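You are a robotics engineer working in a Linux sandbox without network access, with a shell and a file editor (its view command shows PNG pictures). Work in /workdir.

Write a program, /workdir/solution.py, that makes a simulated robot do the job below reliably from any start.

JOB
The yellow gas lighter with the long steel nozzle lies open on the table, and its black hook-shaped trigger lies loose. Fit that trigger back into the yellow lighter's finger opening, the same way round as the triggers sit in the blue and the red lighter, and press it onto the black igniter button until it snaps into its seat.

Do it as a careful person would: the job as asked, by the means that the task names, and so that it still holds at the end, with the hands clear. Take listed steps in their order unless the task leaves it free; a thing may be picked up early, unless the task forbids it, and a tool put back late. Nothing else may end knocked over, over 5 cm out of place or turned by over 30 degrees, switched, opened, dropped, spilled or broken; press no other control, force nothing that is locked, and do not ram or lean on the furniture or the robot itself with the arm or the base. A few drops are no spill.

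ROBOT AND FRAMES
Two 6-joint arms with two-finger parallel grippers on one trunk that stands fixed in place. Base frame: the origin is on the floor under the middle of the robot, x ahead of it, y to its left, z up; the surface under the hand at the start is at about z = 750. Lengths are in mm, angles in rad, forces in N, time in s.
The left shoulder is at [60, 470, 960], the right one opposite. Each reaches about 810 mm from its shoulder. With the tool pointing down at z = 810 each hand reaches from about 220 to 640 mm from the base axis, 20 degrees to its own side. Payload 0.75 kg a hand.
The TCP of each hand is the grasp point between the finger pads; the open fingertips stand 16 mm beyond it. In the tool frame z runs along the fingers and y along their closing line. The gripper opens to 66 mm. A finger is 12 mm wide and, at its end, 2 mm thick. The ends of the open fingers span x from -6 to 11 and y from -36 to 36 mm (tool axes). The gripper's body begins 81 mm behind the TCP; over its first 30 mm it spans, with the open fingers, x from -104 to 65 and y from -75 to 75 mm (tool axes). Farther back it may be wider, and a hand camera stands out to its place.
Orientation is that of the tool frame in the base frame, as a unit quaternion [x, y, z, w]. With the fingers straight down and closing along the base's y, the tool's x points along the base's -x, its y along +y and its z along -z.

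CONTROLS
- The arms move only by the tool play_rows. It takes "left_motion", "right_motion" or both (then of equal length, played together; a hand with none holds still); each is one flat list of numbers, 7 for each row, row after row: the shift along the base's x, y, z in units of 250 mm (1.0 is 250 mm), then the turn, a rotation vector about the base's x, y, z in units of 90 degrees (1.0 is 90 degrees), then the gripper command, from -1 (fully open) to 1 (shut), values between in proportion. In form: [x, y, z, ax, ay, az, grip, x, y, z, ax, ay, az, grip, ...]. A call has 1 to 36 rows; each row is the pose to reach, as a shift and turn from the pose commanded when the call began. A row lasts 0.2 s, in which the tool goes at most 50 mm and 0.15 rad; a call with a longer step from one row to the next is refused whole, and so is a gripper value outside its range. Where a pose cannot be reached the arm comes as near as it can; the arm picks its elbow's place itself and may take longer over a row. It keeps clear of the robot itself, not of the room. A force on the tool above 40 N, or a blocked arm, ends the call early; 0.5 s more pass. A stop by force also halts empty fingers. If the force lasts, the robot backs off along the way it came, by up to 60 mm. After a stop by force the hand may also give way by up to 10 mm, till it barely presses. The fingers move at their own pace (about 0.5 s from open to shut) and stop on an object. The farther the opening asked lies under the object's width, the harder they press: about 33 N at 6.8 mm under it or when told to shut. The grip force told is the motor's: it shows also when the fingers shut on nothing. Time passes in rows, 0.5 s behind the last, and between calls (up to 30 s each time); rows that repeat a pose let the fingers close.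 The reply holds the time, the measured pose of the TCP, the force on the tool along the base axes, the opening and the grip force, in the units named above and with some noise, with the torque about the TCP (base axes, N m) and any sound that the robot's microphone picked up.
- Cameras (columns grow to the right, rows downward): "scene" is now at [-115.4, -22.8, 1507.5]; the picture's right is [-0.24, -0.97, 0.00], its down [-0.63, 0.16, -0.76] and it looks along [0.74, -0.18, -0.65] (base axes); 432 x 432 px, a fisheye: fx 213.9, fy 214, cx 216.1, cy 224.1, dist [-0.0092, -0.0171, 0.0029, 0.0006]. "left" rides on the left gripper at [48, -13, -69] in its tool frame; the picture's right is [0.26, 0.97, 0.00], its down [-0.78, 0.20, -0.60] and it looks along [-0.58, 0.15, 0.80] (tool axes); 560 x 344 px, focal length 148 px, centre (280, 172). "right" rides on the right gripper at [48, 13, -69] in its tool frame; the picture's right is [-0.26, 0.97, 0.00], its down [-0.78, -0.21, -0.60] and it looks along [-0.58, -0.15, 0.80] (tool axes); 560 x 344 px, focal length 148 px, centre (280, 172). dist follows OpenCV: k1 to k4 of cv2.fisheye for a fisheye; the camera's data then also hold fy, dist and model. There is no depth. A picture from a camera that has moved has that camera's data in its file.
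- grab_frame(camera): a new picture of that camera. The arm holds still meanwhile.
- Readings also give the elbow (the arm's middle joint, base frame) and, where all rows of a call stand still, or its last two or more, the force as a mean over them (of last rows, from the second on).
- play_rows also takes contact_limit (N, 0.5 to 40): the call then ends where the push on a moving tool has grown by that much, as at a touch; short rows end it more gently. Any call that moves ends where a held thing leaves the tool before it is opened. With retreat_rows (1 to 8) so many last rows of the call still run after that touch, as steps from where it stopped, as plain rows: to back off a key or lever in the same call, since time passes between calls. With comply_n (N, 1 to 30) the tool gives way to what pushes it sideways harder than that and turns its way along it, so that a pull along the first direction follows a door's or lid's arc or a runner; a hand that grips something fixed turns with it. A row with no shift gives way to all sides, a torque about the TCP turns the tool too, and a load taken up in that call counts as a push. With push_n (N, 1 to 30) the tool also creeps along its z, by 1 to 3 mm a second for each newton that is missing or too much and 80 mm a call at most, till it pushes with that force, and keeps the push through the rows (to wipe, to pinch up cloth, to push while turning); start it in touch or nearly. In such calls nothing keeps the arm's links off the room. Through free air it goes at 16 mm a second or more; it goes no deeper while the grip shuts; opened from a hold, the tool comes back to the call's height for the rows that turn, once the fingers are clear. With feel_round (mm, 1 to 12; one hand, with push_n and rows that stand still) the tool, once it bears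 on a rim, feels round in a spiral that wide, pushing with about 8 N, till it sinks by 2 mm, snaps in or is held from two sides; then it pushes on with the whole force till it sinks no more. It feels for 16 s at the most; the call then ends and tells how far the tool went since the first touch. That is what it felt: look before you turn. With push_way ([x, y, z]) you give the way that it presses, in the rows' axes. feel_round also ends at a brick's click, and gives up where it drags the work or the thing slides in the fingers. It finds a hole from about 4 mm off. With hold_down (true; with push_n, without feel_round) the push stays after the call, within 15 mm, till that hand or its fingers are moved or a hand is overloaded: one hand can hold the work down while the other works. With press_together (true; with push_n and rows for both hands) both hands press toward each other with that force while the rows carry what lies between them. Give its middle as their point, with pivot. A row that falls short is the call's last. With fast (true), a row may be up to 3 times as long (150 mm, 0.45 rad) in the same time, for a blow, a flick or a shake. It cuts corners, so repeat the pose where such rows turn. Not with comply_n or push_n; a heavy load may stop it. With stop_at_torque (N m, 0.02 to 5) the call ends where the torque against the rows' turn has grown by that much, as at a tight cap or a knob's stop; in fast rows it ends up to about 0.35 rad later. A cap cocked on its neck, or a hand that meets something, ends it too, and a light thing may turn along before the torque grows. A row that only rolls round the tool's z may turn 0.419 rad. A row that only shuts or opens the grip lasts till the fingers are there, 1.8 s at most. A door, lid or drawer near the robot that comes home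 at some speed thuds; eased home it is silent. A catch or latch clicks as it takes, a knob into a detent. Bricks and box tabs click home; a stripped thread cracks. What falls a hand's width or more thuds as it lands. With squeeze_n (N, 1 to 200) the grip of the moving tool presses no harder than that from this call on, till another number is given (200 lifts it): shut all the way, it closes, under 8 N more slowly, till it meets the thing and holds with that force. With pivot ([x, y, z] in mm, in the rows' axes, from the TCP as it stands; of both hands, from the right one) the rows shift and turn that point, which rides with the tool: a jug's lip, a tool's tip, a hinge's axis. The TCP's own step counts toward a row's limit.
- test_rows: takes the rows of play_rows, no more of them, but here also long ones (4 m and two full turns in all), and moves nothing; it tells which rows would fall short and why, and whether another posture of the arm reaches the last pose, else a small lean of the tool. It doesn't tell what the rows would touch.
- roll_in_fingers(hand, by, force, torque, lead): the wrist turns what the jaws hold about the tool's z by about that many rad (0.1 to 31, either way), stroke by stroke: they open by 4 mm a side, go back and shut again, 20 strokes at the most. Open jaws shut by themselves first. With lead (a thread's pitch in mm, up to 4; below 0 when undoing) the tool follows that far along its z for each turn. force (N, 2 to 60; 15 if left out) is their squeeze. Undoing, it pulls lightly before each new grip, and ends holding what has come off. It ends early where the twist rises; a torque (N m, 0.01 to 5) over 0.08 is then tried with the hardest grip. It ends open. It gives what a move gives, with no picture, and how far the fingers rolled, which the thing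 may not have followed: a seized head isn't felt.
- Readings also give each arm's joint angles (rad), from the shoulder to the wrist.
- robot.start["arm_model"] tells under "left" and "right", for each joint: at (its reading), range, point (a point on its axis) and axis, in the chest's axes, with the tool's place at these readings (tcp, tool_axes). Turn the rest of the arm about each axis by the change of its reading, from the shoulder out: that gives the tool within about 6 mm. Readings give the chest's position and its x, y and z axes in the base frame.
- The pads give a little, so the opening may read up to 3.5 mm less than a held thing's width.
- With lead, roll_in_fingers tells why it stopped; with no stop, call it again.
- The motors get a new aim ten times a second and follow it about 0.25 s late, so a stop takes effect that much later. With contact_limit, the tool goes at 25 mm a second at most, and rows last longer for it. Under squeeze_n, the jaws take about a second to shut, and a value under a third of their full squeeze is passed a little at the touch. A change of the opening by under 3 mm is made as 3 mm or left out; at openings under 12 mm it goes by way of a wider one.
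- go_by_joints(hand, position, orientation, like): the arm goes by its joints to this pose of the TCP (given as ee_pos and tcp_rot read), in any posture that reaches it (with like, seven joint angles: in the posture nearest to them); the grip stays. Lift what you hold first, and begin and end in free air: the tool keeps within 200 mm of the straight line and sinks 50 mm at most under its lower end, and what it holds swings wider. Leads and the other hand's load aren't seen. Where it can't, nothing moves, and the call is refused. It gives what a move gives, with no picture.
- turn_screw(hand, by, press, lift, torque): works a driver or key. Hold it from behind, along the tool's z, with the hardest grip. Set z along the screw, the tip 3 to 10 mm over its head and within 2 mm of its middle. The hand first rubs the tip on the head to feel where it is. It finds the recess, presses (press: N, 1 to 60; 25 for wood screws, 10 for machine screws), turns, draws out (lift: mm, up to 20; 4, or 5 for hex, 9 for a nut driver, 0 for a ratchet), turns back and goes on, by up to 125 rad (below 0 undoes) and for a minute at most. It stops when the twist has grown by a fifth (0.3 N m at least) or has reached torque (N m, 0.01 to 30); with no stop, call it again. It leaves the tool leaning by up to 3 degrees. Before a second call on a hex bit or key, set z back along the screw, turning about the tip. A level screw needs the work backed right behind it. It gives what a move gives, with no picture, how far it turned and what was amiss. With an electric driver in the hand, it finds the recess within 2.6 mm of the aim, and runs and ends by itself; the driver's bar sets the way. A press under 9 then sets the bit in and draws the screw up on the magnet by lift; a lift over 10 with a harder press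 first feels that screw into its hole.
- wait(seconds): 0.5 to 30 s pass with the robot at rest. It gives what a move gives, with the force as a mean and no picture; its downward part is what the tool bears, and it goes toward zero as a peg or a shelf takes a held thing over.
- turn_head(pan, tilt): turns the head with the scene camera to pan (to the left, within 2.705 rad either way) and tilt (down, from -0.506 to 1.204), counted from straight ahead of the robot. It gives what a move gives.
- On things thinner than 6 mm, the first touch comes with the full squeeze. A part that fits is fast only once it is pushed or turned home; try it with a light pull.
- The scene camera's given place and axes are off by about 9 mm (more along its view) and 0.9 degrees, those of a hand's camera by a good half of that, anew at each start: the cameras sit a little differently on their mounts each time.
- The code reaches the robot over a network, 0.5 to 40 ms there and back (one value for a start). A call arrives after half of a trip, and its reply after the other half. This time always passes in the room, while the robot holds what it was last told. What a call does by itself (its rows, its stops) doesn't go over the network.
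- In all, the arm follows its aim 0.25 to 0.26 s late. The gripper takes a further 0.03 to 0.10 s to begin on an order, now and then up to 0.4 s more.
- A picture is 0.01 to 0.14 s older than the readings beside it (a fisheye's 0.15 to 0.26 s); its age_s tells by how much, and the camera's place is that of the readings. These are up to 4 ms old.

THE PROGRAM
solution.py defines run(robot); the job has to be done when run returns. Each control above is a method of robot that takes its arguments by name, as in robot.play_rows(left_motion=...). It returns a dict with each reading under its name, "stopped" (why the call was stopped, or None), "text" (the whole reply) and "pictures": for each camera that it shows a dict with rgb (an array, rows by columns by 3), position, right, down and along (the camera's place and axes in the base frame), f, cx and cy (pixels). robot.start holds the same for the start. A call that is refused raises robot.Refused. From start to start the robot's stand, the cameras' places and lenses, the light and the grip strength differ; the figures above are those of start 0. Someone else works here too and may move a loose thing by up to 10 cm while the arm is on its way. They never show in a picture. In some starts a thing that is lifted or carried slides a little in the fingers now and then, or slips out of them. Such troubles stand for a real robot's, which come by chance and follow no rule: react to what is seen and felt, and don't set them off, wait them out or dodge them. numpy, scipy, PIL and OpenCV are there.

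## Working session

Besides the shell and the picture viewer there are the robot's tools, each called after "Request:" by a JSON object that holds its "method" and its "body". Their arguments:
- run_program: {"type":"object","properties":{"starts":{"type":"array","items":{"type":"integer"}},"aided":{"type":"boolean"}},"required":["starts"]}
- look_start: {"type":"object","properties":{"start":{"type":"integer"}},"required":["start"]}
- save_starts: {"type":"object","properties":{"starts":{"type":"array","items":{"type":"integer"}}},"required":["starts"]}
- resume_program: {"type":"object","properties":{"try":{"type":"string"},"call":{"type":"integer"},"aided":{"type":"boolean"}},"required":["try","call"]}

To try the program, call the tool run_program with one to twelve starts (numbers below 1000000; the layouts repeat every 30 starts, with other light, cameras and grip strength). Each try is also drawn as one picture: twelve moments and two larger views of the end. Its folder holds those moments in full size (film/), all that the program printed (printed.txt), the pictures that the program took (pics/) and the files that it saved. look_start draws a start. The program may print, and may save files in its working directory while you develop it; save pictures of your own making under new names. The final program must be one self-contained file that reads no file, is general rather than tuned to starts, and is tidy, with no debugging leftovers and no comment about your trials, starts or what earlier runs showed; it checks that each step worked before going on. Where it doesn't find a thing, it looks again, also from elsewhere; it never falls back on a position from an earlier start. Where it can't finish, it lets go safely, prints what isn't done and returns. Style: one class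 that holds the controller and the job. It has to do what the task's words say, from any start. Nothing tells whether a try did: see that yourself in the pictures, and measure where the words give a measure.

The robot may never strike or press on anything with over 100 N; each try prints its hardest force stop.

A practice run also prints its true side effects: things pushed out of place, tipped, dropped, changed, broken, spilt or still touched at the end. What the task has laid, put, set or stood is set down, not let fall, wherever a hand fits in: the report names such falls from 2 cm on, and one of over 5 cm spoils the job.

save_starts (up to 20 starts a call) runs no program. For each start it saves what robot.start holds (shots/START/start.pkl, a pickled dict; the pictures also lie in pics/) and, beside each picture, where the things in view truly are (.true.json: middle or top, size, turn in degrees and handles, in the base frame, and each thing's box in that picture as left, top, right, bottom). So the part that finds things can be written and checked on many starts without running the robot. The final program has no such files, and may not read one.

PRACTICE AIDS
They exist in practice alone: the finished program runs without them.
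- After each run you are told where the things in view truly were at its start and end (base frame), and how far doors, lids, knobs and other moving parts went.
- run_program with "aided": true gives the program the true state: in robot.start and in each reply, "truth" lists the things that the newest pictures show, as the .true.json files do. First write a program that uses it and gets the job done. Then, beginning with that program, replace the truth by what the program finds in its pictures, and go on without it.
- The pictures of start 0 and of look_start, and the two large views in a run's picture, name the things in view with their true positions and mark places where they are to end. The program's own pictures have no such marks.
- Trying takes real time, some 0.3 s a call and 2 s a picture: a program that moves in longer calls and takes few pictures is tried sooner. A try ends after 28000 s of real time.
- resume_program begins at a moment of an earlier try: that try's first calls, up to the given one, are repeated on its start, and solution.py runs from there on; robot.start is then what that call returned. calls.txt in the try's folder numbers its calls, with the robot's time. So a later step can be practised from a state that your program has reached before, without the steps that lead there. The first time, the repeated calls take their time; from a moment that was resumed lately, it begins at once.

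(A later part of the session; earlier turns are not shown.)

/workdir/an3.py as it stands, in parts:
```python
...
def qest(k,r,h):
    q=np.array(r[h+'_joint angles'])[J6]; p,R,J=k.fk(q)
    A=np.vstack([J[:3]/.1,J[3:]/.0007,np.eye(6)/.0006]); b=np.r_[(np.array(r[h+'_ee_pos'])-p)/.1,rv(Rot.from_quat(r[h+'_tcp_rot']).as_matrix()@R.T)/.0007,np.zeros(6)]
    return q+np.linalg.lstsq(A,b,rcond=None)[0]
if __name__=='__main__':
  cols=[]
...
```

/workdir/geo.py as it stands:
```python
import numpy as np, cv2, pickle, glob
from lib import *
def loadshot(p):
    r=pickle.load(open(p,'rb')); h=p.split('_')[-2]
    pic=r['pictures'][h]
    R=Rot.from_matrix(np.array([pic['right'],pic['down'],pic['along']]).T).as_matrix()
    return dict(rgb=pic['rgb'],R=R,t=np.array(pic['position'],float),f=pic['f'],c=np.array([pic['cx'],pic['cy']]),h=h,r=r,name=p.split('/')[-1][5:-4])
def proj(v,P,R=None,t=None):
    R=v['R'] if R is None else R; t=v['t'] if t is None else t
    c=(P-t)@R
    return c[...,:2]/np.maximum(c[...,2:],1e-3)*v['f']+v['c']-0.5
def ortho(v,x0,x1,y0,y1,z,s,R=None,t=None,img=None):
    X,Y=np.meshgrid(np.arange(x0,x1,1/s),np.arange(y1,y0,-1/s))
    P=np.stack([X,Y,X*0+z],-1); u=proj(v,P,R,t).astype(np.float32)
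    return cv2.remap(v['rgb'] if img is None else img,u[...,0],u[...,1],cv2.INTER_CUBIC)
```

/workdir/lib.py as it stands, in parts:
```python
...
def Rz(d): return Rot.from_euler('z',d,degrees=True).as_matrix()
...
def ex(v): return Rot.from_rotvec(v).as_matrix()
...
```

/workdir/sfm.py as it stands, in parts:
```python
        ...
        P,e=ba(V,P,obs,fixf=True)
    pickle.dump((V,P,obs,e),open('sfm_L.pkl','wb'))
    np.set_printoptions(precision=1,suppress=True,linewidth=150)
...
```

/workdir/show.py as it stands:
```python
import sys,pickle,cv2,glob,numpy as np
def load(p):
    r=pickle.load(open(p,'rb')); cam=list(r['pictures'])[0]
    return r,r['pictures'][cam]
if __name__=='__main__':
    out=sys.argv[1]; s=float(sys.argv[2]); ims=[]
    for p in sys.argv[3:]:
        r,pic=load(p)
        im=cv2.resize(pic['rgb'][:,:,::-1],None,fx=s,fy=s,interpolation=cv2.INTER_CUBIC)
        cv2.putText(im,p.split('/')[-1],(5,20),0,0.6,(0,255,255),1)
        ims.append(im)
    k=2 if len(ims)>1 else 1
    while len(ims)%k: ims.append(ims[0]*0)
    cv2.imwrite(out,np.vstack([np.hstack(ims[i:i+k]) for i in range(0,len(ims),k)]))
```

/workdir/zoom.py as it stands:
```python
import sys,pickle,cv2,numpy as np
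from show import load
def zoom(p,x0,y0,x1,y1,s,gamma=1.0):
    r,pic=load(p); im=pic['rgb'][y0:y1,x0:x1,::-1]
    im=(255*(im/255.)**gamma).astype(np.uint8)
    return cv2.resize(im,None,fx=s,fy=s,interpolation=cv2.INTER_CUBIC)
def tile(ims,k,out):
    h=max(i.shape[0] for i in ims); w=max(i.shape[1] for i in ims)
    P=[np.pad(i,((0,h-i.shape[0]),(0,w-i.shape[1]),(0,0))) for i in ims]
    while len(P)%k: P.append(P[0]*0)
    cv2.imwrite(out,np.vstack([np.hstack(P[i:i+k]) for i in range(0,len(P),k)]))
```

View /workdir/v/a.png

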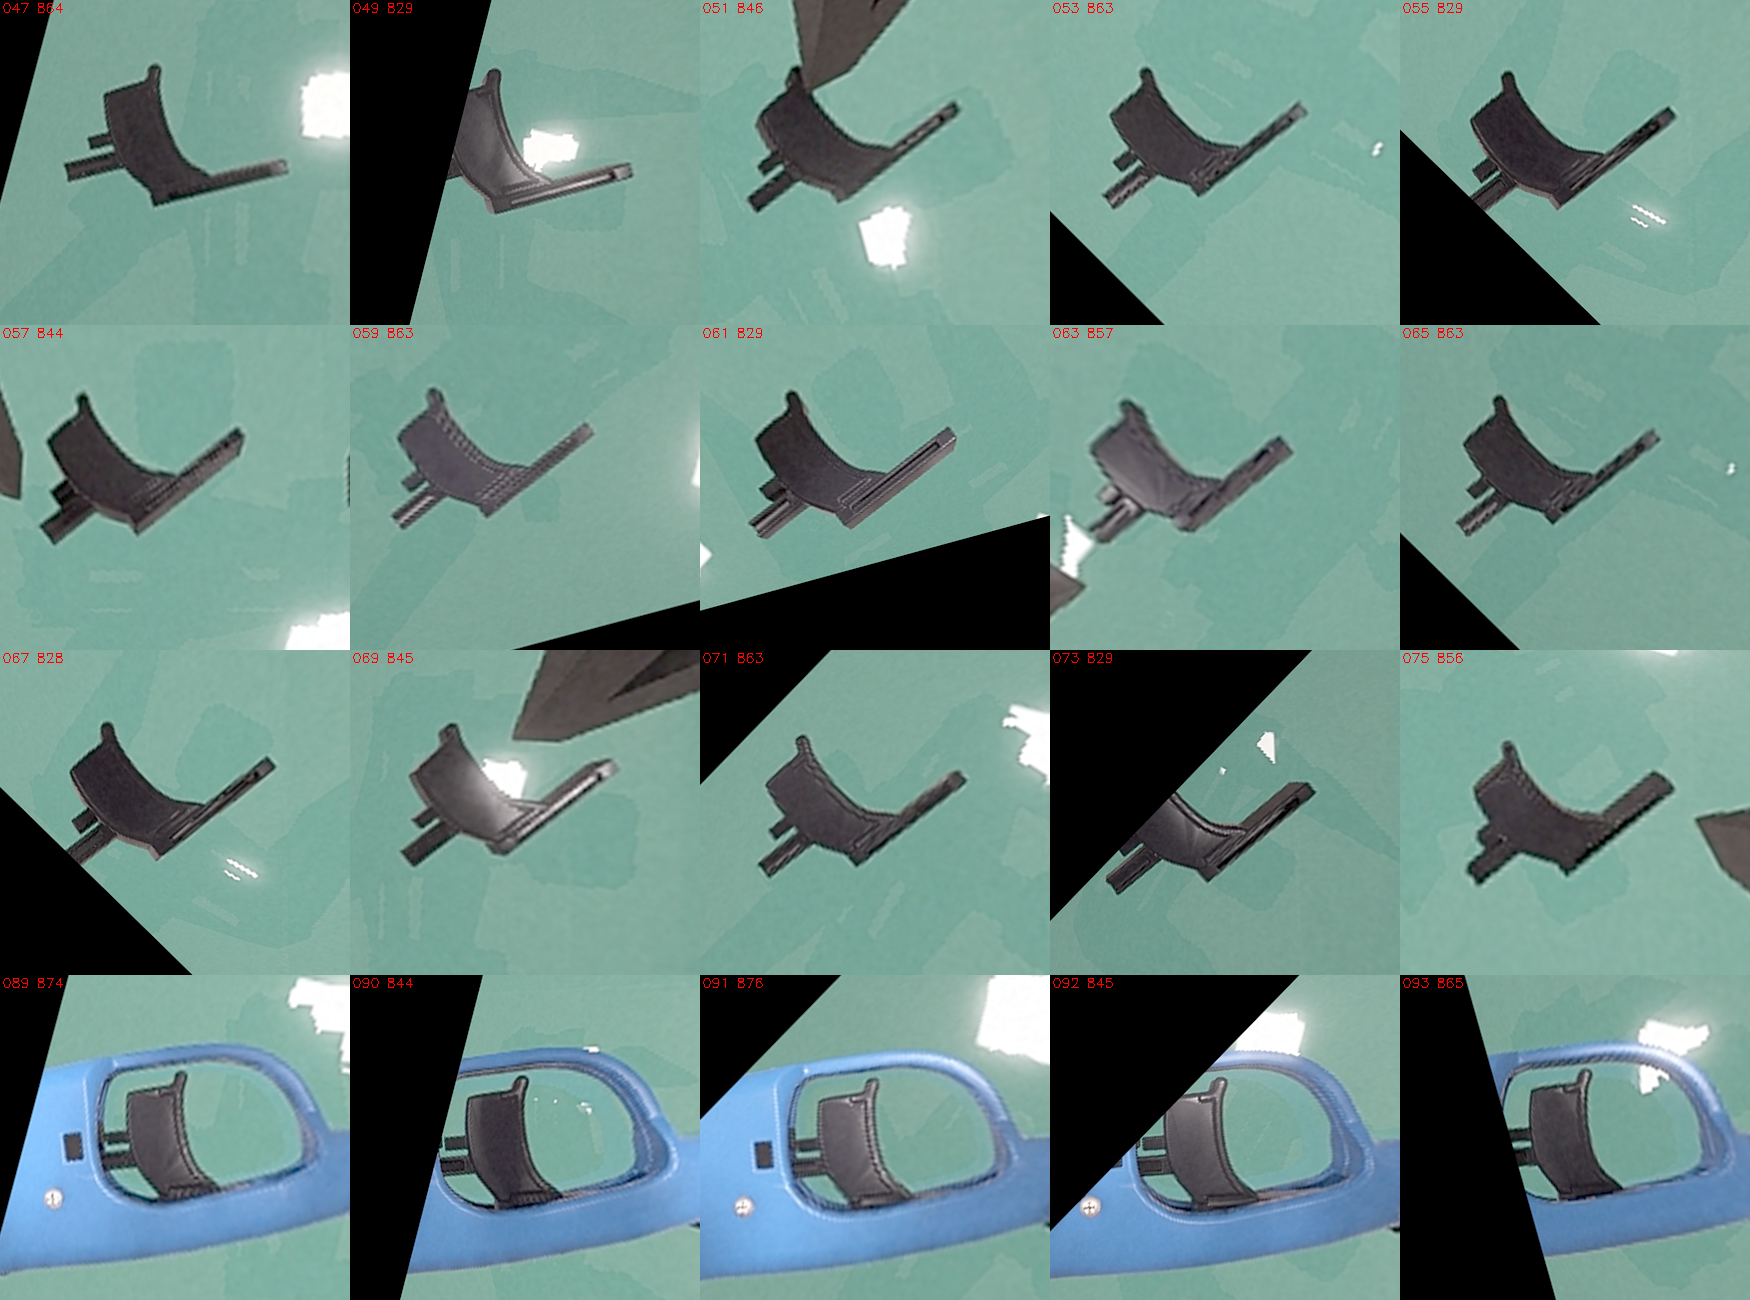

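```bash
cd /workdir && python3 - <<'E'
from sfm import *
from zoom import tile
V,P,obs,e=pickle.load(open('sfm_L.pkl','rb'))
s=5;x0,x1,y0,y1=470,530,-8,22
ims=[]
for v in V:
    u=proj(v,np.array([505,7,759.]),v['R2'],v['t2'])
    if 10<u[0]<550 and 10<u[1]<334:
        im=ortho(v,x0,x1,y0,y1,759,s,v['R2'],v['t2'])[:,:,::-1].copy()
        for x in range(x0,x1,10): cv2.line(im,(int((x-x0)*s),0),(int((x-x0)*s),20),(0,0,255))
        cv2.putText(im,v['name'][:3]+' %d'%v['t2'][2],(2,140),0,.45,(0,0,255)); ims.append(im)
tile(ims[-18:],6,'v/a.png')
E
```

```text
(no output)
```

View /workdir/v/a.png

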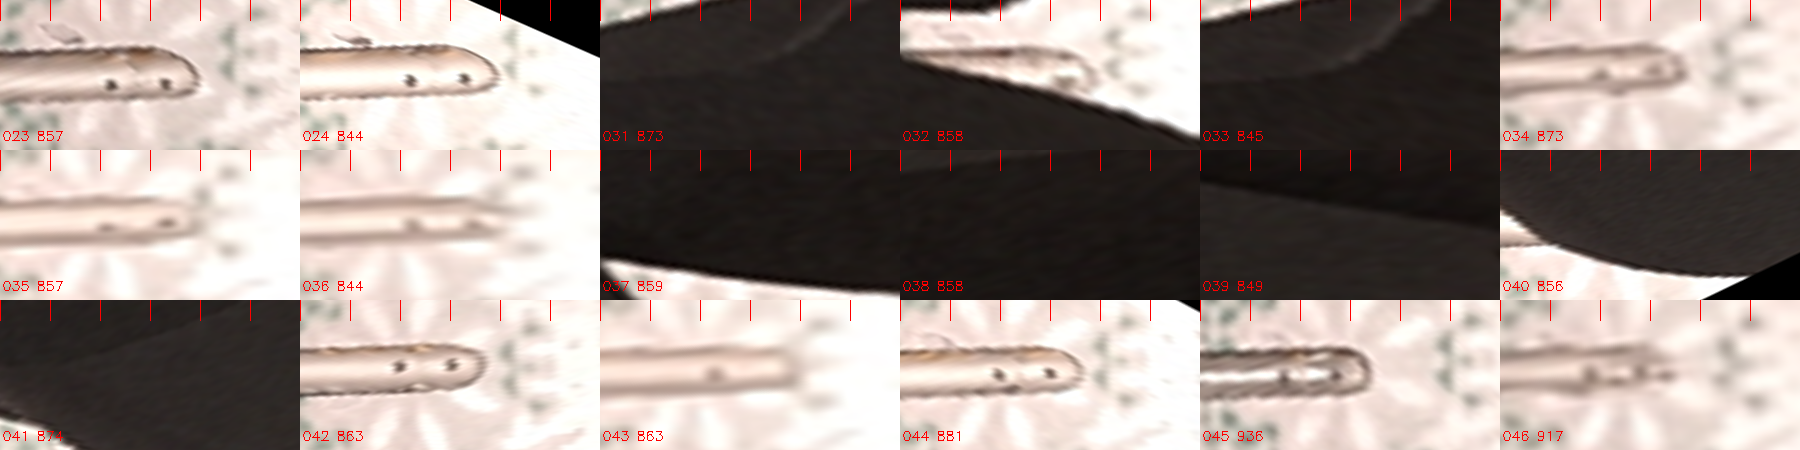

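```bash
cd /workdir && cat > hull.py <<'E'
from sfm import *
V,P,obs,e=pickle.load(open('sfm_L.pkl','rb'))
# level the rim, then go to the lighter frame
S=1.098; A=Rz(-1.55)
def toL(p): return (A@(p-np.array([255.2,0.6,758.4])))*S+np.array([-135,-5.4,9])
for v in V: v['RL']=A@v['R2']; v['tL']=toL(v['t2'])
pickle.dump(V,open('views_L.pkl','wb'))
def green(rgb):
    a=rgb.astype(np.float32); return (a[...,1]-a[...,0])/(a[...,1]+a[...,0]+20)
s=10;x0,x1,y0,y1=-140,25,-28,28
out=[]
for z in (9,):
    ims=np.array([ortho(v,x0,x1,y0,y1,z,s,v['RL'],v['tL']).astype(np.float32) for v in V[:32]])
    ims[ims.max(-1)<1]=np.nan
    med=np.nan_to_num(np.nanmedian(ims,0)); med=(255*(med/255)**.8).astype(np.uint8)[:,:,::-1].copy()
    cv2.imwrite('v/med9.png',med)
C=[]
for z,col in ((1,(0,0,0)),(3,(255,0,0)),(5,(255,255,0)),(7,(0,255,0)),(9,(0,0,255))):
    G=np.array([ortho(v,x0,x1,y0,y1,z,s,v['RL'],v['tL'],img=green(v['rgb'])-1e-0+2) for v in V[:32]])
    G[G<.3]=np.nan; G-=1
    g=np.nan_to_num(np.nanpercentile(G,90,axis=0))
    m=(g<.02).astype(np.uint8)
    cs,_=cv2.findContours(m,cv2.RETR_LIST,cv2.CHAIN_APPROX_NONE); cs=[c for c in cs if len(c)>150]
    cv2.drawContours(med,cs,-1,col,1); C.append((z,cs))
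for x in range(x0,x1,10): cv2.putText(med,str(x),(int((x-x0)*s),12),0,.4,(0,0,0)); cv2.line(med,(int((x-x0)*s),0),(int((x-x0)*s),20),(0,0,0))
for y in range(-25,y1,5): cv2.putText(med,str(y),(0,int((y1-y)*s)),0,.4,(0,0,0)); cv2.line(med,(0,int((y1-y)*s)),(20,int((y1-y)*s)),(0,0,0))
cv2.imwrite('v/a.png',med)
E
python3 hull.py 2>/dev/null
```

```text
(no output)
```

View /workdir/v/a.png

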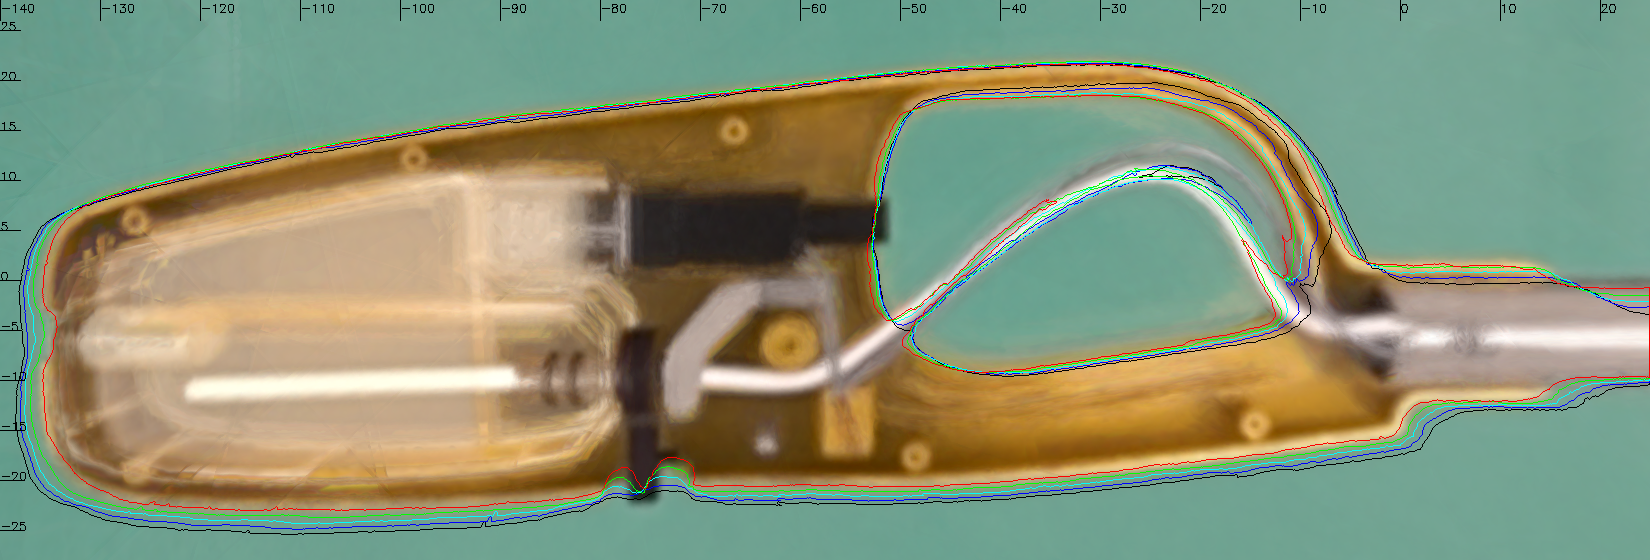

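```bash
cd /workdir && python3 - <<'E'
from geo import *; from zoom import tile
V=[loadshot(p) for p in sorted(glob.glob('runs/005_start20/shot*_G*'))]
print([v['r'][v['h']+'_grip_width'] for v in V])
g=lambda im:(255*(im/255.)**.5).astype(np.uint8)
ims=[]
for i in (6,9,11):
    im=cv2.resize(g(V[i]['rgb'][100:,100:460,::-1]),None,fx=2.5,fy=2.5,interpolation=cv2.INTER_CUBIC)
    ims.append(im)
ims.append(cv2.resize(g(V[11]['rgb'][110:190,220:340,::-1]),None,fx=7.5,fy=7.5,interpolation=cv2.INTER_CUBIC))
tile(ims,2,'v/a.png')
E
```

```text
[65.9, 49.9, 33.0, 23.0, 13.1, 0.0, 65.9, 49.9, 33.0, 23.0, 13.1, 0.0]
```

View /workdir/v/a.png

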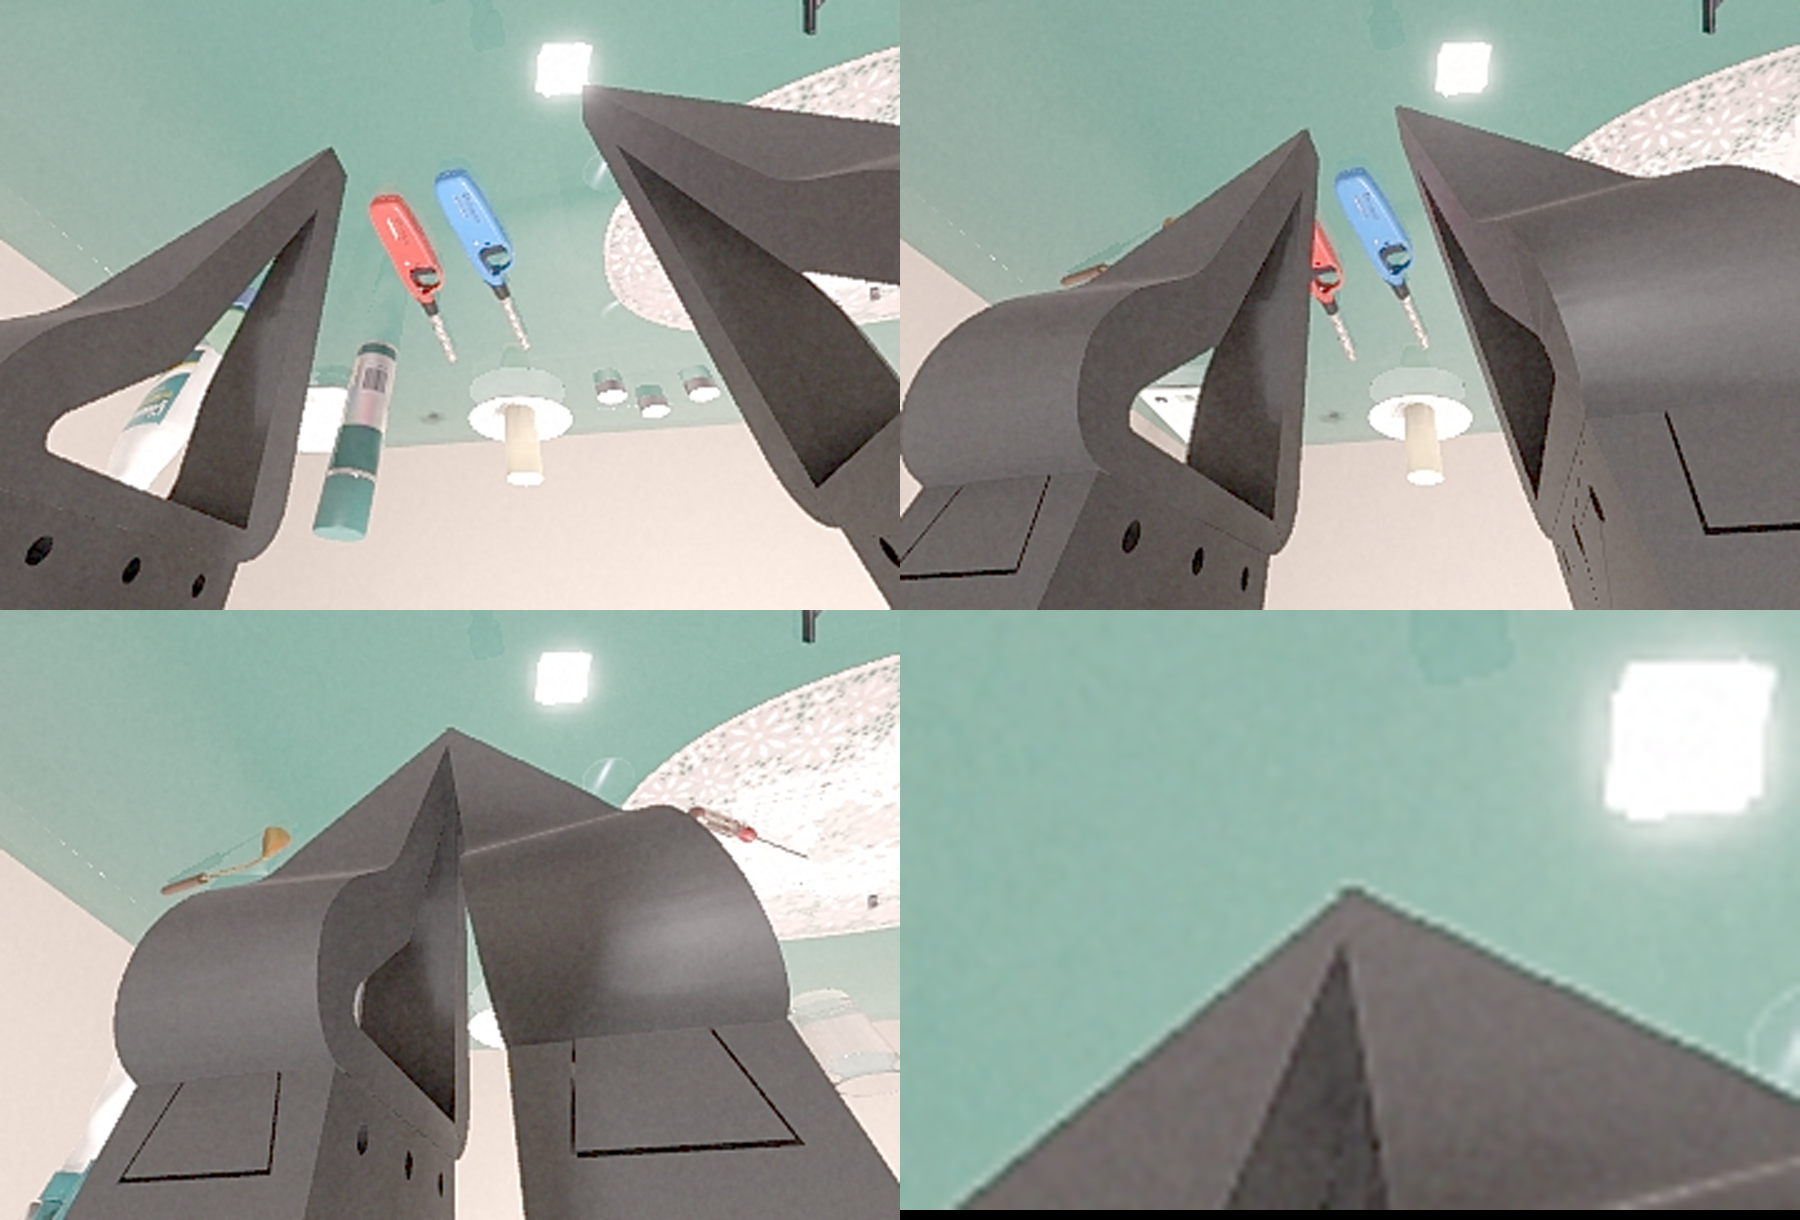

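```bash
cd /workdir && cat > fing.py <<'E'
from geo import *
from scipy.optimize import least_squares
from scipy.ndimage import map_coordinates, gaussian_filter1d
np.set_printoptions(precision=2,suppress=True,linewidth=170)
def nominal(r,h):
    pic=r['pictures'][h]; Rt=Rot.from_quat(r[h+'_tcp_rot']).as_matrix()
    R=Rot.from_matrix(np.array([pic['right'],pic['down'],pic['along']]).T).as_matrix()
    return Rt.T@R, Rt.T@(pic['position']-np.array(r[h+'_ee_pos']))
items=[]
N={'left':[],'right':[]}
for s in range(30):
    d=pickle.load(open(f'shots/{s}/start.pkl','rb'))
    for h in N:
        N[h].append(nominal(d,h)); items.append(dict(g=(s,h),h=h,rgb=d['pictures'][h]['rgb'],w=d[h+'_grip_width']))
NOM={h:(Rot.from_matrix([a for a,b in N[h]]).mean().as_matrix(),np.mean([b for a,b in N[h]],0)) for h in N}
for p in sorted(glob.glob('runs/005_start20/shot*_G*')):
    v=loadshot(p); w=v['r'][v['h']+'_grip_width']
    if w>30: items.append(dict(g=(20,v['h']),h=v['h'],rgb=v['rgb'],w=w))
def pr(P,R,t):
    c=(P-t)@R; return c[...,:2]/c[...,2:]*148.2+[279.5,171.5]
def search(img,u,n,rad):
    s=np.arange(-rad-1,rad+1.01,.25); P=u[:,None]+s[None,:,None]*n[:,None]
    prof=map_coordinates(img,[P[...,1],P[...,0]],order=1,mode='nearest')
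    g=gaussian_filter1d(prof,2.5,axis=1,order=1)*4; g[:,:4]=0; g[:,-4:]=0
    k=g.argmax(1).clip(1,len(s)-2); i=np.arange(len(u)); l,c,r=g[i,k-1],g[i,k],g[i,k+1]
    return s[k]+.25*np.clip(.5*(l-r)/(l-2*c+r-1e-9),-1,1),c
if __name__=='__main__':
    for h in N: print(h,NOM[h][0].round(4).tolist(),NOM[h][1],np.std([b for a,b in N[h]],0))
    R,t=NOM['right']
    ray=lambda u:R@np.r_[(np.array(u)-[280,172])/148.2,1]
    def tri(ul,ur):
        f=lambda P:np.r_[pr(np.array([P[0],-33-P[1],P[2]]),R,t)-ul,pr(np.array([P[0],33+P[1],P[2]]),R,t)-ur]
        return least_squares(f,[0,0,10.]).x
    A=tri((232.4,159.2),(333.5,134)); C=tri((238.6,171),(333.5,147.5))
    def dirn(l0,l1,r0,r1):
        a=np.cross(ray(l0),ray(l1))*[1,-1,1]; b=np.cross(ray(r0),ray(r1)); d=np.cross(a,b); return d/-d[2]
    d1=dirn((232.4,159.2),(120,223.2),(333.5,134),(460,150.4)); d3=dirn((238.6,171),(214,300),(333.5,147.5),(416,296))
    print(A,C,d1,d3)
    G=sorted({i['g'] for i in items}); cams=np.zeros((len(G),6)); m=np.r_[A,C,d1[:2],d3[:2]]
    def pts(m,w):
        A,C=m[:3],m[3:6]; out=[];tan=[];sg=[]
        for sy in (-1,1):
            for P0,d,ts,sn in ((A,np.r_[m[6:8],-1],np.linspace(3,42,20),1),(A,C-A,np.linspace(.25,.75,4),-1),(C,np.r_[m[8:10],-1],np.linspace(3,62,24),-1)):
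                P=P0+ts[:,None]*d+[0,w/2,0]; out.append(P*[1,sy,1]); tan.append((P+.01*d)*[1,sy,1]); sg+= [sn*sy]*len(ts)
        return np.vstack(out),np.vstack(tan),np.array(sg)
    def cam(it,cams):
        c=cams[G.index(it['g'])]; R,t=NOM[it['h']]; return ex(c[:3]/57.3)@R,t+c[3:]
    for it in items: it['img']=np.minimum(it['rgb'].astype(np.float32).max(2),140)
    def geom(m,c,it):
        R,t=NOM[it['h']]; R=ex(c[:3]/57.3)@R; t=t+c[3:]
        P,T,sg=pts(m,it['w']); u=pr(P,R,t); d=pr(T,R,t)-u; n=np.c_[d[:,1],-d[:,0]]*sg[:,None]; return u,n/np.linalg.norm(n,axis=1)[:,None]
    PR=np.array([.4,.4,.4,3,3,3.])
    for k,rad in enumerate([35,25,12,6,3,2,2,2]):
        ng=len(G); H=np.zeros((10+6*ng,)*2); b=np.zeros(10+6*ng); allr=[]
        for it in items:
            gi=G.index(it['g']); u,n=geom(m,cams[gi],it); r,s=search(it['img'],u,n,rad)
            ok=(s>6)&(u>2).all(1)&(u<[557,341]).all(1); w=ok/(1+(r/(rad/6))**2)/max(.15,rad/6)**2/4
            J=np.zeros((len(u),16))
            for j in range(16):
                x=np.r_[m,cams[gi]]; x[j]+=1e-4; J[:,j]=((geom(x[:10],x[10:],it)[0]-u)*n).sum(1)/1e-4
            ix=np.r_[np.arange(10),10+6*gi+np.arange(6)]; H[np.ix_(ix,ix)]+=J.T@(J*w[:,None]); b[ix]+=J.T@(w*r); it['res']=np.where(ok,r,np.nan); allr.append(it['res'])
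        H[10:,10:]+=np.diag(np.tile(1/PR**2,ng)); b[10:]-=(cams/PR**2).ravel(); H[:10,:10]+=np.eye(10)*(1e6 if k<2 else 1e-2)
        d=np.linalg.solve(H,b); m+=d[:10]; cams+=d[10:].reshape(-1,6)
        print(rad,m,np.nanmedian(np.abs(allr)))
    print(m.round(3).tolist()); print(np.nanmedian(allr,0)); print(cams.mean(0),cams.std(0))
    for g,c in list(zip(G,cams))[10:16]+list(zip(G,cams))[40:42]: print(g,c)
    print(np.sort([np.nanmedian(np.abs(it['res'])) for it in items]))
    pickle.dump((m,G,cams,NOM),open('fing.pkl','wb'))
E
python3 fing.py
```

```text
left [[0.2563, -0.7759, -0.5765], [0.9666, 0.2055, 0.1532], [-0.0004, -0.5965, 0.8026]] [ 47.68 -12.5  -69.13] [1.4  1.07 1.34]
right [[-0.256, -0.7759, -0.5766], [0.9667, -0.2053, -0.1529], [0.0002, -0.5965, 0.8026]] [ 47.89  12.64 -69.84] [0.43 0.39 0.18]
[-1.83  5.87 29.45] [-12.3    5.1   28.12] [ 0.28  0.25 -1.  ] [-0.38  0.12 -1.  ]
35 [ -1.83   5.87  29.45 -12.3    5.1   28.12   0.28   0.25  -0.38   0.12] 5.983425786718726
25 [ -1.83   5.87  29.45 -12.3    5.1   28.12   0.28   0.25  -0.38   0.11] 1.956581111997366
12 [10.71 -1.76 11.77  1.45 -1.98 10.88  0.23  0.37 -0.35  0.09] 0.9323798157274723
6 [ 9.32 -0.61 14.68 -0.45 -0.69 14.22  0.21  0.42 -0.34  0.09] 0.4798926170915365
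3 [ 8.71 -0.09 16.04 -1.32 -0.11 15.73  0.21  0.42 -0.34  0.09] 0.2259352533146739
2 [ 8.52  0.1  16.47 -1.62  0.1  16.25  0.21  0.42 -0.34  0.09] 0.15897325053811073
2 [ 8.43  0.18 16.66 -1.75  0.19 16.45  0.21  0.42 -0.34  0.09] 0.13951120525598526
2 [ 8.41  0.2  16.69 -1.78  0.21 16.47  0.21  0.42 -0.34  0.09] 0.13214974477887154
[8.414, 0.2, 16.692, -1.78, 0.21, 16.474, 0.206, 0.422, -0.343, 0.089]
[-0.08 -0.03 -0.05 -0.01 -0.01 -0.02  0.04 -0.01 -0.02 -0.02 -0.03 -0.01 -0.03  0.01 -0.01  0.02 -0.01  0.05  0.01  0.07 -0.07 -0.01  0.05  0.02  0.04  0.1   0.02  0.05
 -0.03 -0.11 -0.09 -0.08 -0.04 -0.04 -0.04 -0.03 -0.04 -0.02  0.05  0.06  0.08  0.08  0.07  0.09  0.06 -0.   -0.07 -0.06 -0.07 -0.07 -0.03  0.04  0.06  0.01  0.02  0.05
  0.04  0.01  0.04 -0.    0.01  0.01  0.01  0.01 -0.   -0.04 -0.03 -0.05 -0.04 -0.02  0.02  0.01  0.06  0.04  0.04  0.03 -0.03  0.    0.01 -0.03 -0.   -0.02 -0.01  0.02
 -0.04 -0.07 -0.03 -0.12 -0.06  0.08  0.09  0.05  0.06 -0.03 -0.06  0.01]
[-0.03  0.    0.05  0.   -0.72 -0.  ] [0.28 0.24 0.33 4.27 2.69 4.68]
(5, 'left') [0.05 0.19 0.05 3.39 1.17 0.8 ]
(5, 'right') [-0.37 -0.16  0.74 -8.52 -2.47  2.22]
(6, 'left') [-0.06 -0.15 -0.16 -8.16  1.3   8.99]
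(6, 'right') [ 0.17  0.2   0.72 -0.48 -4.84 -8.12]
(7, 'left') [-0.15 -0.4   0.43 -0.93 -1.57 -5.49]
(7, 'right') [-0.12 -0.12 -0.43 -0.9  -1.45  3.05]
(20, 'left') [ 0.04 -0.16 -0.04  2.88  1.07 -7.86]
(20, 'right') [-0.23  0.25  0.26  2.41 -1.42 -0.37]
[0.09 0.09 0.09 0.09 0.1  0.1  0.1  0.1  0.1  0.11 0.11 0.11 0.11 0.11 0.11 0.11 0.11 0.11 0.11 0.12 0.12 0.12 0.12 0.12 0.12 0.12 0.12 0.12 0.12 0.12 0.12 0.13 0.13
 0.13 0.13 0.13 0.13 0.13 0.13 0.13 0.13 0.14 0.14 0.14 0.14 0.14 0.14 0.15 0.15 0.15 0.15 0.15 0.15 0.16 0.16 0.16 0.17 0.17 0.18 0.18 0.19 0.2  0.21 0.23 0.24 0.26]
```

```bash
cd /workdir && cat > trig.py <<'E'
from geo import *
from scipy.ndimage import map_coordinates, gaussian_filter1d
from zoom import tile
np.set_printoptions(precision=2,suppress=True,linewidth=170)
def pr(P,R,t):
    c=(P-t)@R; return c[...,:2]/c[...,2:]*148.2+[279.5,171.5]
def search(img,u,n,rad):
    s=np.arange(-rad-1,rad+1.01,.25); P=u[:,None]+s[None,:,None]*n[:,None]
    prof=map_coordinates(img,[P[...,1],P[...,0]],order=1,mode='nearest')
    g=gaussian_filter1d(prof,2.5,axis=1,order=1)*4; g[:,:4]=0; g[:,-4:]=0
    k=g.argmax(1).clip(1,len(s)-2); i=np.arange(len(u)); l,c,r=g[i,k-1],g[i,k],g[i,k+1]
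    return s[k]+.25*np.clip(.5*(l-r)/(l-2*c+r-1e-9),-1,1),c
def px(L): 
    a=np.array(L,float); p=np.c_[a[:,0]/5,-a[:,1]/5]-[177/5,-135/5]; return p@Rz(-11)[:2,:2].T
body=px([(104,95),(106,115),(111,137),(120,160),(135,177),(152,188),(207,177),(188,168),(172,145),(163,115),(160,82),(148,81)])
lip=px([(148,83),(160,83),(160,69),(154,65),(149,69)])
blade=px([(154,190),(157,205),(289,173),(286,160)])
stubL=px([(66,164),(69,181),(130,168),(126,151)]); stubS=px([(89,137),(92,149),(115,143),(112,132)])
POL=[body,lip,blade,stubL,stubS]; ZZ=[(-4,4),(-3.5,3.5),(-3.3,3.3),(-2.5,2.5),(-2,2)]
x0=np.concatenate([np.r_[p.ravel(),z] for p,z in zip(POL,ZZ)])
def unpack(x):
    out=[];k=0
    for p in POL: n=p.size; out.append((x[k:k+n].reshape(-1,2),x[k+n],x[k+n+1])); k+=n+2
    return out
CNT=[[max(1,int(round(np.linalg.norm(b-a)/.8))) for a,b in zip(p,np.roll(p,-1,0))] for p in POL]
def samples(x):
    P=[];T=[];N=[]
    for (p,z0,z1),cnt in zip(unpack(x),CNT):
        nn=[]
        for a,b,c in zip(p,np.roll(p,-1,0),cnt):
            d=(b-a)/np.linalg.norm(b-a); n=np.array([d[1],-d[0]]); nn.append(n); q=a+((np.arange(c)+.5)/c)[:,None]*(b-a)
            for z,s in ((z0,-1),(z1,1)):
                P.append(np.c_[q,np.full(c,z)]); T.append(np.tile(np.r_[d,0],(c,1))); N.append(np.tile(np.r_[n,s],(c,1)))
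        for i,a in enumerate(p):
            zs=z0+(z1-z0)*np.array([.2,.5,.8]); P.append(np.c_[np.tile(a,(3,1)),zs]); T.append(np.tile([0,0,1.],(3,1))); N.append(np.tile(np.r_[nn[i]+nn[i-1],0],(3,1)))
    return np.vstack(P),np.vstack(T),np.vstack(N)
def mask(x,R,t):
    m=np.zeros((344*4,560*4),np.uint8)
    for p,z0,z1 in unpack(x):
        a=pr(np.c_[p,np.full(len(p),z0)],R,t); b=pr(np.c_[p,np.full(len(p),z1)],R,t)
        F=[a,b]+[np.array([a[i-1],a[i],b[i],b[i-1]]) for i in range(len(p))]
        for f in F: cv2.fillPoly(m,[np.round(((f+.5)*4-.5)*16).astype(np.int32)],1,shift=4)
    return m
def geom(x,R,t):
    P,T,N=samples(x); u=pr(P,R,t); d=pr(P+.01*T,R,t)-u; n=np.c_[d[:,1],-d[:,0]]; n/=np.linalg.norm(n,axis=1)[:,None]+1e-12
    n*=np.sign(((pr(P+.01*N,R,t)-u)*n).sum(1))[:,None]; return u,n
def sil(x,R,t):
    u,n=geom(x,R,t); m=mask(x,R,t); ok=(u>4).all(1)&(u<[555,339]).all(1)
    for d in (.45,1.2,2):
        q=np.round((u+d*n+.5)*4-.5).astype(int).clip(0,[2239,1375]); ok&=m[q[:,1],q[:,0]]==0
    return u,n,ok
if __name__=='__main__':
    m_,G,cams,NOM=pickle.load(open('fing.pkl','rb'))
    V=[loadshot(p) for p in sorted(glob.glob('runs/005_start20/shot*right_T*'))]+[loadshot(p) for p in sorted(glob.glob('runs/004_start6/shot*right_T*'))[1:]]
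    W=[]
    for v in V:
        st=6 if v['name'][2]=='_' else 20
        c=cams[G.index((st,'right'))]; Rt=Rot.from_quat(v['r']['right_tcp_rot']).as_matrix(); v['t']=v['t']+Rt@c[3:]
        tr=[t for t in v['r']['truth'] if t['name']=='lighter trigger' and t['centre'][1]>-200]
        if not tr: continue
        v['img']=(v['rgb'][...,1].astype(np.float32)-.45*v['rgb'][...,0]); best=None
        A=Rz(tr[0]['yaw']+90+11); C=np.array(tr[0]['centre'])
        o=ortho(v,C[0]-40,C[0]+40,C[1]-40,C[1]+40,756,2,img=v['img']); o[o==0]=90
        R,t=A.T@v['R'],A.T@(v['t']-C); mk=cv2.resize(mask(x0,R,t).astype(np.float32),(560,344),interpolation=cv2.INTER_AREA)
        om=ortho(v,C[0]-27,C[0]+27,C[1]-27,C[1]+27,756,2,img=mk)
        sc=cv2.matchTemplate(-o,om,cv2.TM_CCOEFF_NORMED); j,i=np.unravel_index(sc.argmax(),sc.shape)
        if sc.max()<.6: continue
        C=C+[(i-26)/2,-(j-26)/2,0]; v['R0'],v['t0']=A.T@v['R'],A.T@(v['t']-C); v['c6']=np.zeros(6); W.append(v)
    def cam(v,c): E=ex(c[:3]/57.3); return E@v['R0'],E@v['t0']+c[3:]
    x=x0.copy(); nx=len(x); PR=np.array([2,2,5,8,8,3.]); print(len(W))
    for k,rad in enumerate([5,4,3,2,2,2,1.5,1.5,1.5,1.5]):
        H=np.zeros((nx+6*len(W),)*2); b=np.zeros(len(H)); allr=[]
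        S0=samples(x)[0]; dS=[]
        for j in range(nx): y=x.copy(); y[j]+=1e-4; dS.append(samples(y)[0])
        for gi,v in enumerate(W):
            R,t=cam(v,v['c6']); u,n,ok=sil(x,R,t); u,n=u[ok],n[ok]; r,s=search(v['img'],u,n,rad); w=(s>5)/(1+(r/(rad/4))**2)/.3**2/3
            J=np.array([((pr(d[ok],R,t)-u)*n).sum(1)/1e-4 for d in dS]+[((pr(S0[ok],*cam(v,v['c6']+1e-4*np.eye(6)[j]))-u)*n).sum(1)/1e-4 for j in range(6)]).T
            ix=np.r_[np.arange(nx),nx+6*gi+np.arange(6)]; H[np.ix_(ix,ix)]+=J.T@(J*w[:,None]); b[ix]+=J.T@(w*r); allr+=list(r[s>5])
            ii=nx+6*gi+np.arange(6); H[ii,ii]+=1/PR**2; b[ii]-=v['c6']/PR**2
        lam=1e5 if k<3 else 2.; ii=np.arange(nx); H[ii,ii]+=lam; b[ii]-=lam*(x-x0)
        d=np.linalg.solve(H,b); x+=d[:nx]
        for gi,v in enumerate(W): v['c6']+=d[nx+6*gi:nx+6*gi+6]
        print(rad,np.median(np.abs(allr)))
    for p,z0,z1 in unpack(x): print(p.round(1).tolist(),round(z0,1),round(z1,1))
    print(np.mean([v['c6'] for v in W],0),np.std([v['c6'] for v in W],0))
    P=samples(x)[0]
    for a in (0,5,11,15): print(a,np.ptp(P@Rz(a).T,axis=0))
    pickle.dump(unpack(x),open('trig.pkl','wb'))
    ims=[]
    for v in W[1:-2:3][:6]+W[-2:]:
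        R,t=cam(v,v['c6']); u,n,ok=sil(x,R,t); c=pr(np.zeros(3),R,t); sc=330/np.ptp(u,axis=0).max()
        M=np.array([[sc,0,200-sc*c[0]],[0,sc,200-sc*c[1]]]); im=cv2.warpAffine((255*(v['rgb'][:,:,::-1]/255)**.6).astype(np.uint8),M,(400,400),flags=cv2.INTER_CUBIC)
        for q in u[ok]: cv2.circle(im,tuple(int(round(a)) for a in M@np.r_[q,1]),1,(0,0,255),-1)
        ims.append(im)
    tile(ims,4,'v/a.png')
E
time python3 trig.py
```

```text
Traceback (most recent call last):
  File "/workdir/trig.py", line 66, in <module>
    sc=cv2.matchTemplate(-o,om,cv2.TM_CCOEFF_NORMED); j,i=np.unravel_index(sc.argmax(),sc.shape)
cv2.error: OpenCV(4.12.0) /io/opencv/modules/imgproc/src/templmatch.cpp:1168: error: (-215:Assertion failed) (depth == CV_8U || depth == CV_32F) && type == _templ.type() && _img.dims() <= 2 in function 'matchTemplate'


real	0m0.550s
user	0m0.587s
sys	0m0.094s
```

View /workdir/v/a.png

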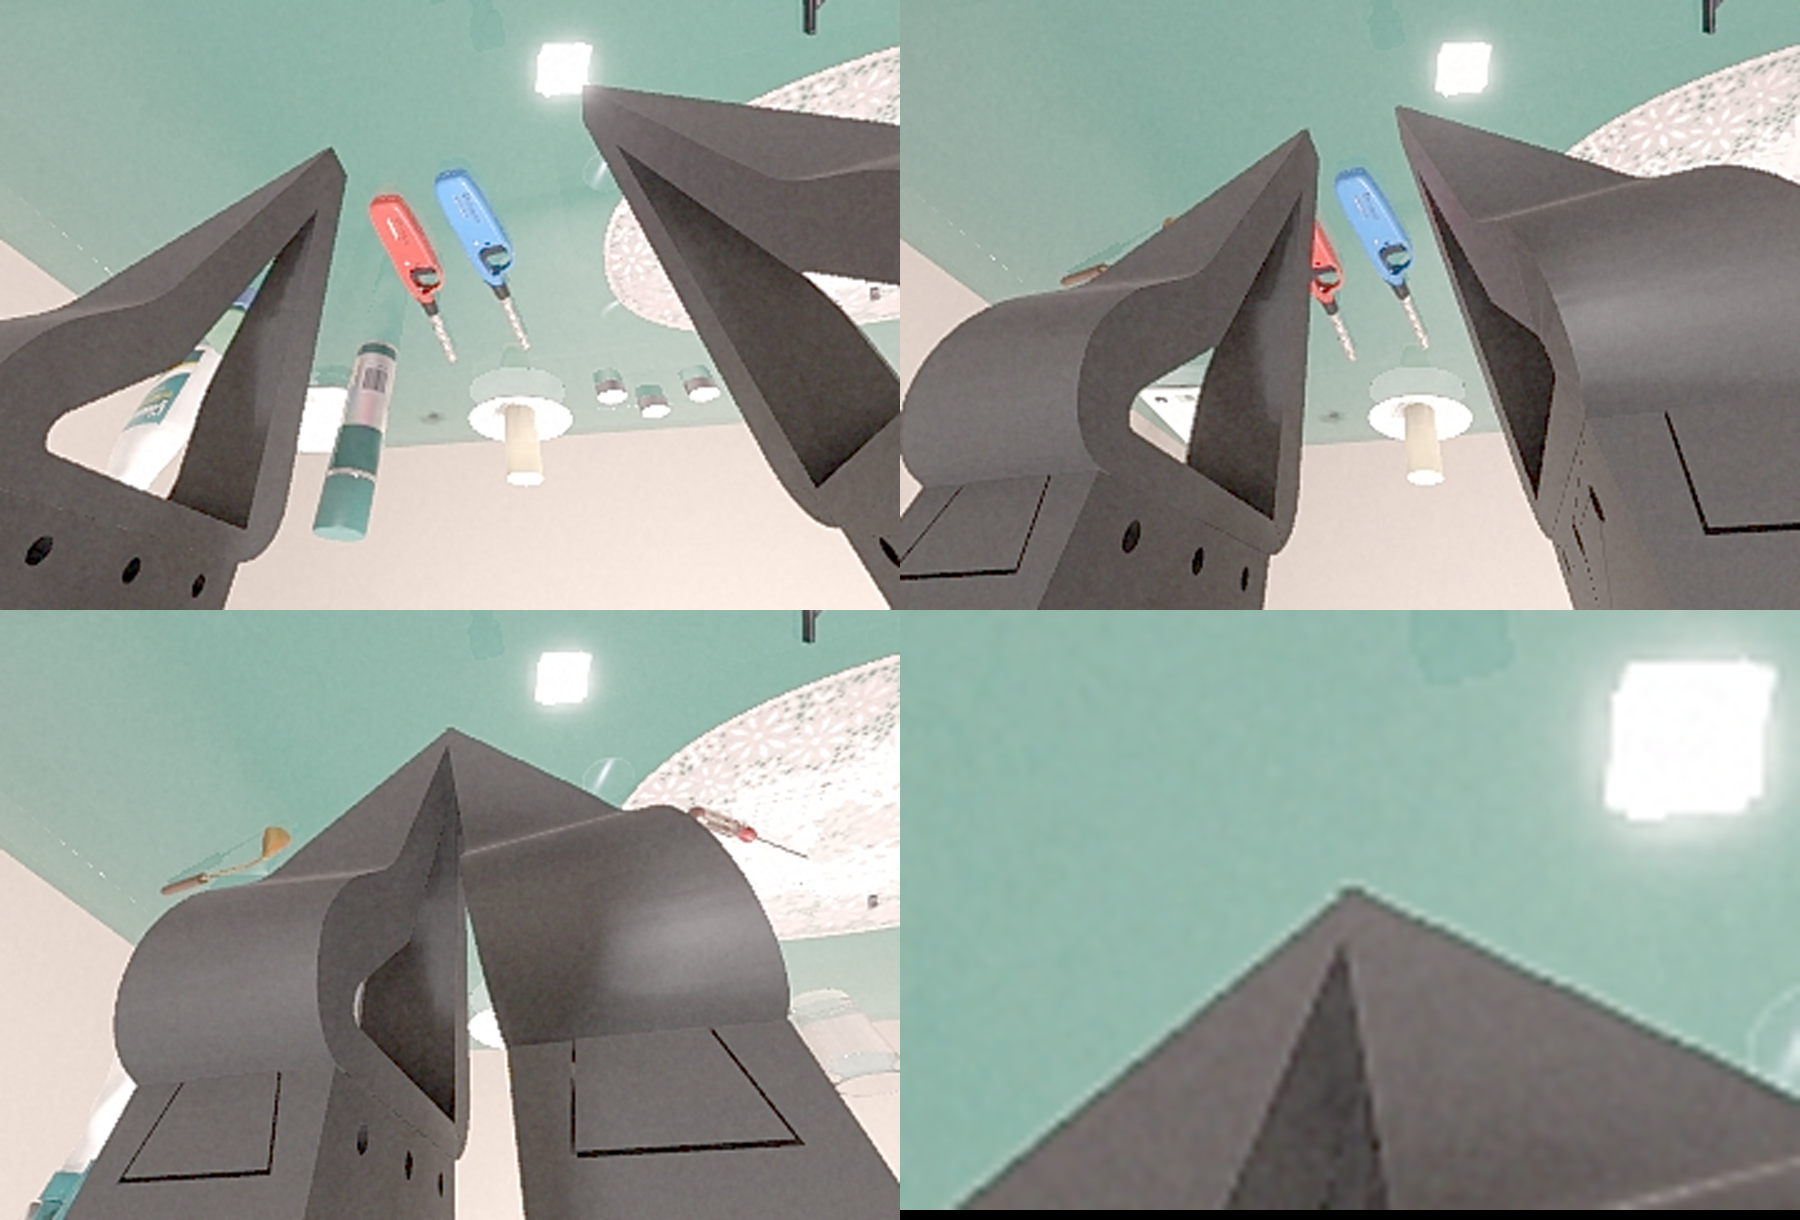

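```bash
cd /workdir && sed -i "s/-.45\*v\['rgb'\]\[...,0\]); best=None/-.45*v['rgb'][...,0]).astype(np.float32)/" trig.py && rm v/a.png && time python3 trig.py
```

```text
Traceback (most recent call last):
  File "/workdir/trig.py", line 58, in <module>
    c=cams[G.index((st,'right'))]; Rt=Rot.from_quat(v['r']['right_tcp_rot']).as_matrix(); v['t']=v['t']+Rt@c[3:]
                                                    ~~~~~~^^^^^^^^^^^^^^^^^
KeyError: 'right_tcp_rot'

real	0m1.102s
user	0m0.746s
sys	0m0.129s
```

View /workdir/v/a.png

```text
The path /workdir/v/a.png does not exist. Please provide a valid path.
```

```bash
cd /workdir && sed -i "s/Rt=Rot.from_quat(v\['r'\]\['right_tcp_rot'\]).as_matrix(); v/Rt=v['R']@NOM['right'][0].T; v/" trig.py && time python3 trig.py
```

```text
30
5 0.5512390062212944
4 0.3210276886820793
3 0.2809644304215908
2 0.2643355829641223
2 0.15885625034570694
2 0.13337291032075882
1.5 0.1260880082845688
1.5 0.12065036594867706
1.5 0.1191612184047699
1.5 0.11605740338563919
[[-12.6, 11.1], [-13.3, 6.2], [-13.2, 2.2], [-12.5, -3.2], [-10.0, -7.0], [-7.7, -10.0], [5.2, -9.0], [1.3, -5.6], [-0.4, -1.9], [-1.4, 3.8], [-1.4, 11.1], [-3.7, 12.1]] -2.9 3.0
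[[-3.9, 11.4], [-1.2, 10.3], [-0.2, 13.9], [-1.4, 14.9], [-2.8, 14.3]] -2.5 2.9
[[-7.5, -10.4], [-7.3, -13.4], [20.8, -11.9], [20.6, -9.0]] -3.3 3.4
[[-23.4, -1.3], [-23.2, -5.1], [-10.5, -4.5], [-10.7, -0.6]] -1.8 1.8
[[-17.7, 3.0], [-17.5, 0.4], [-12.5, 0.6], [-12.7, 3.3]] -1.6 2.0
[-1.34  0.85  0.52  0.3  -0.21 -0.61] [1.13 1.44 1.78 0.36 0.35 0.99]
0 [44.17 28.28  6.62]
5 [44.93 28.69  6.62]
11 [45.39 28.89  6.62]
15 [45.42 28.84  6.62]
real	0m5.765s
user	0m8.328s
sys	0m0.124s
```

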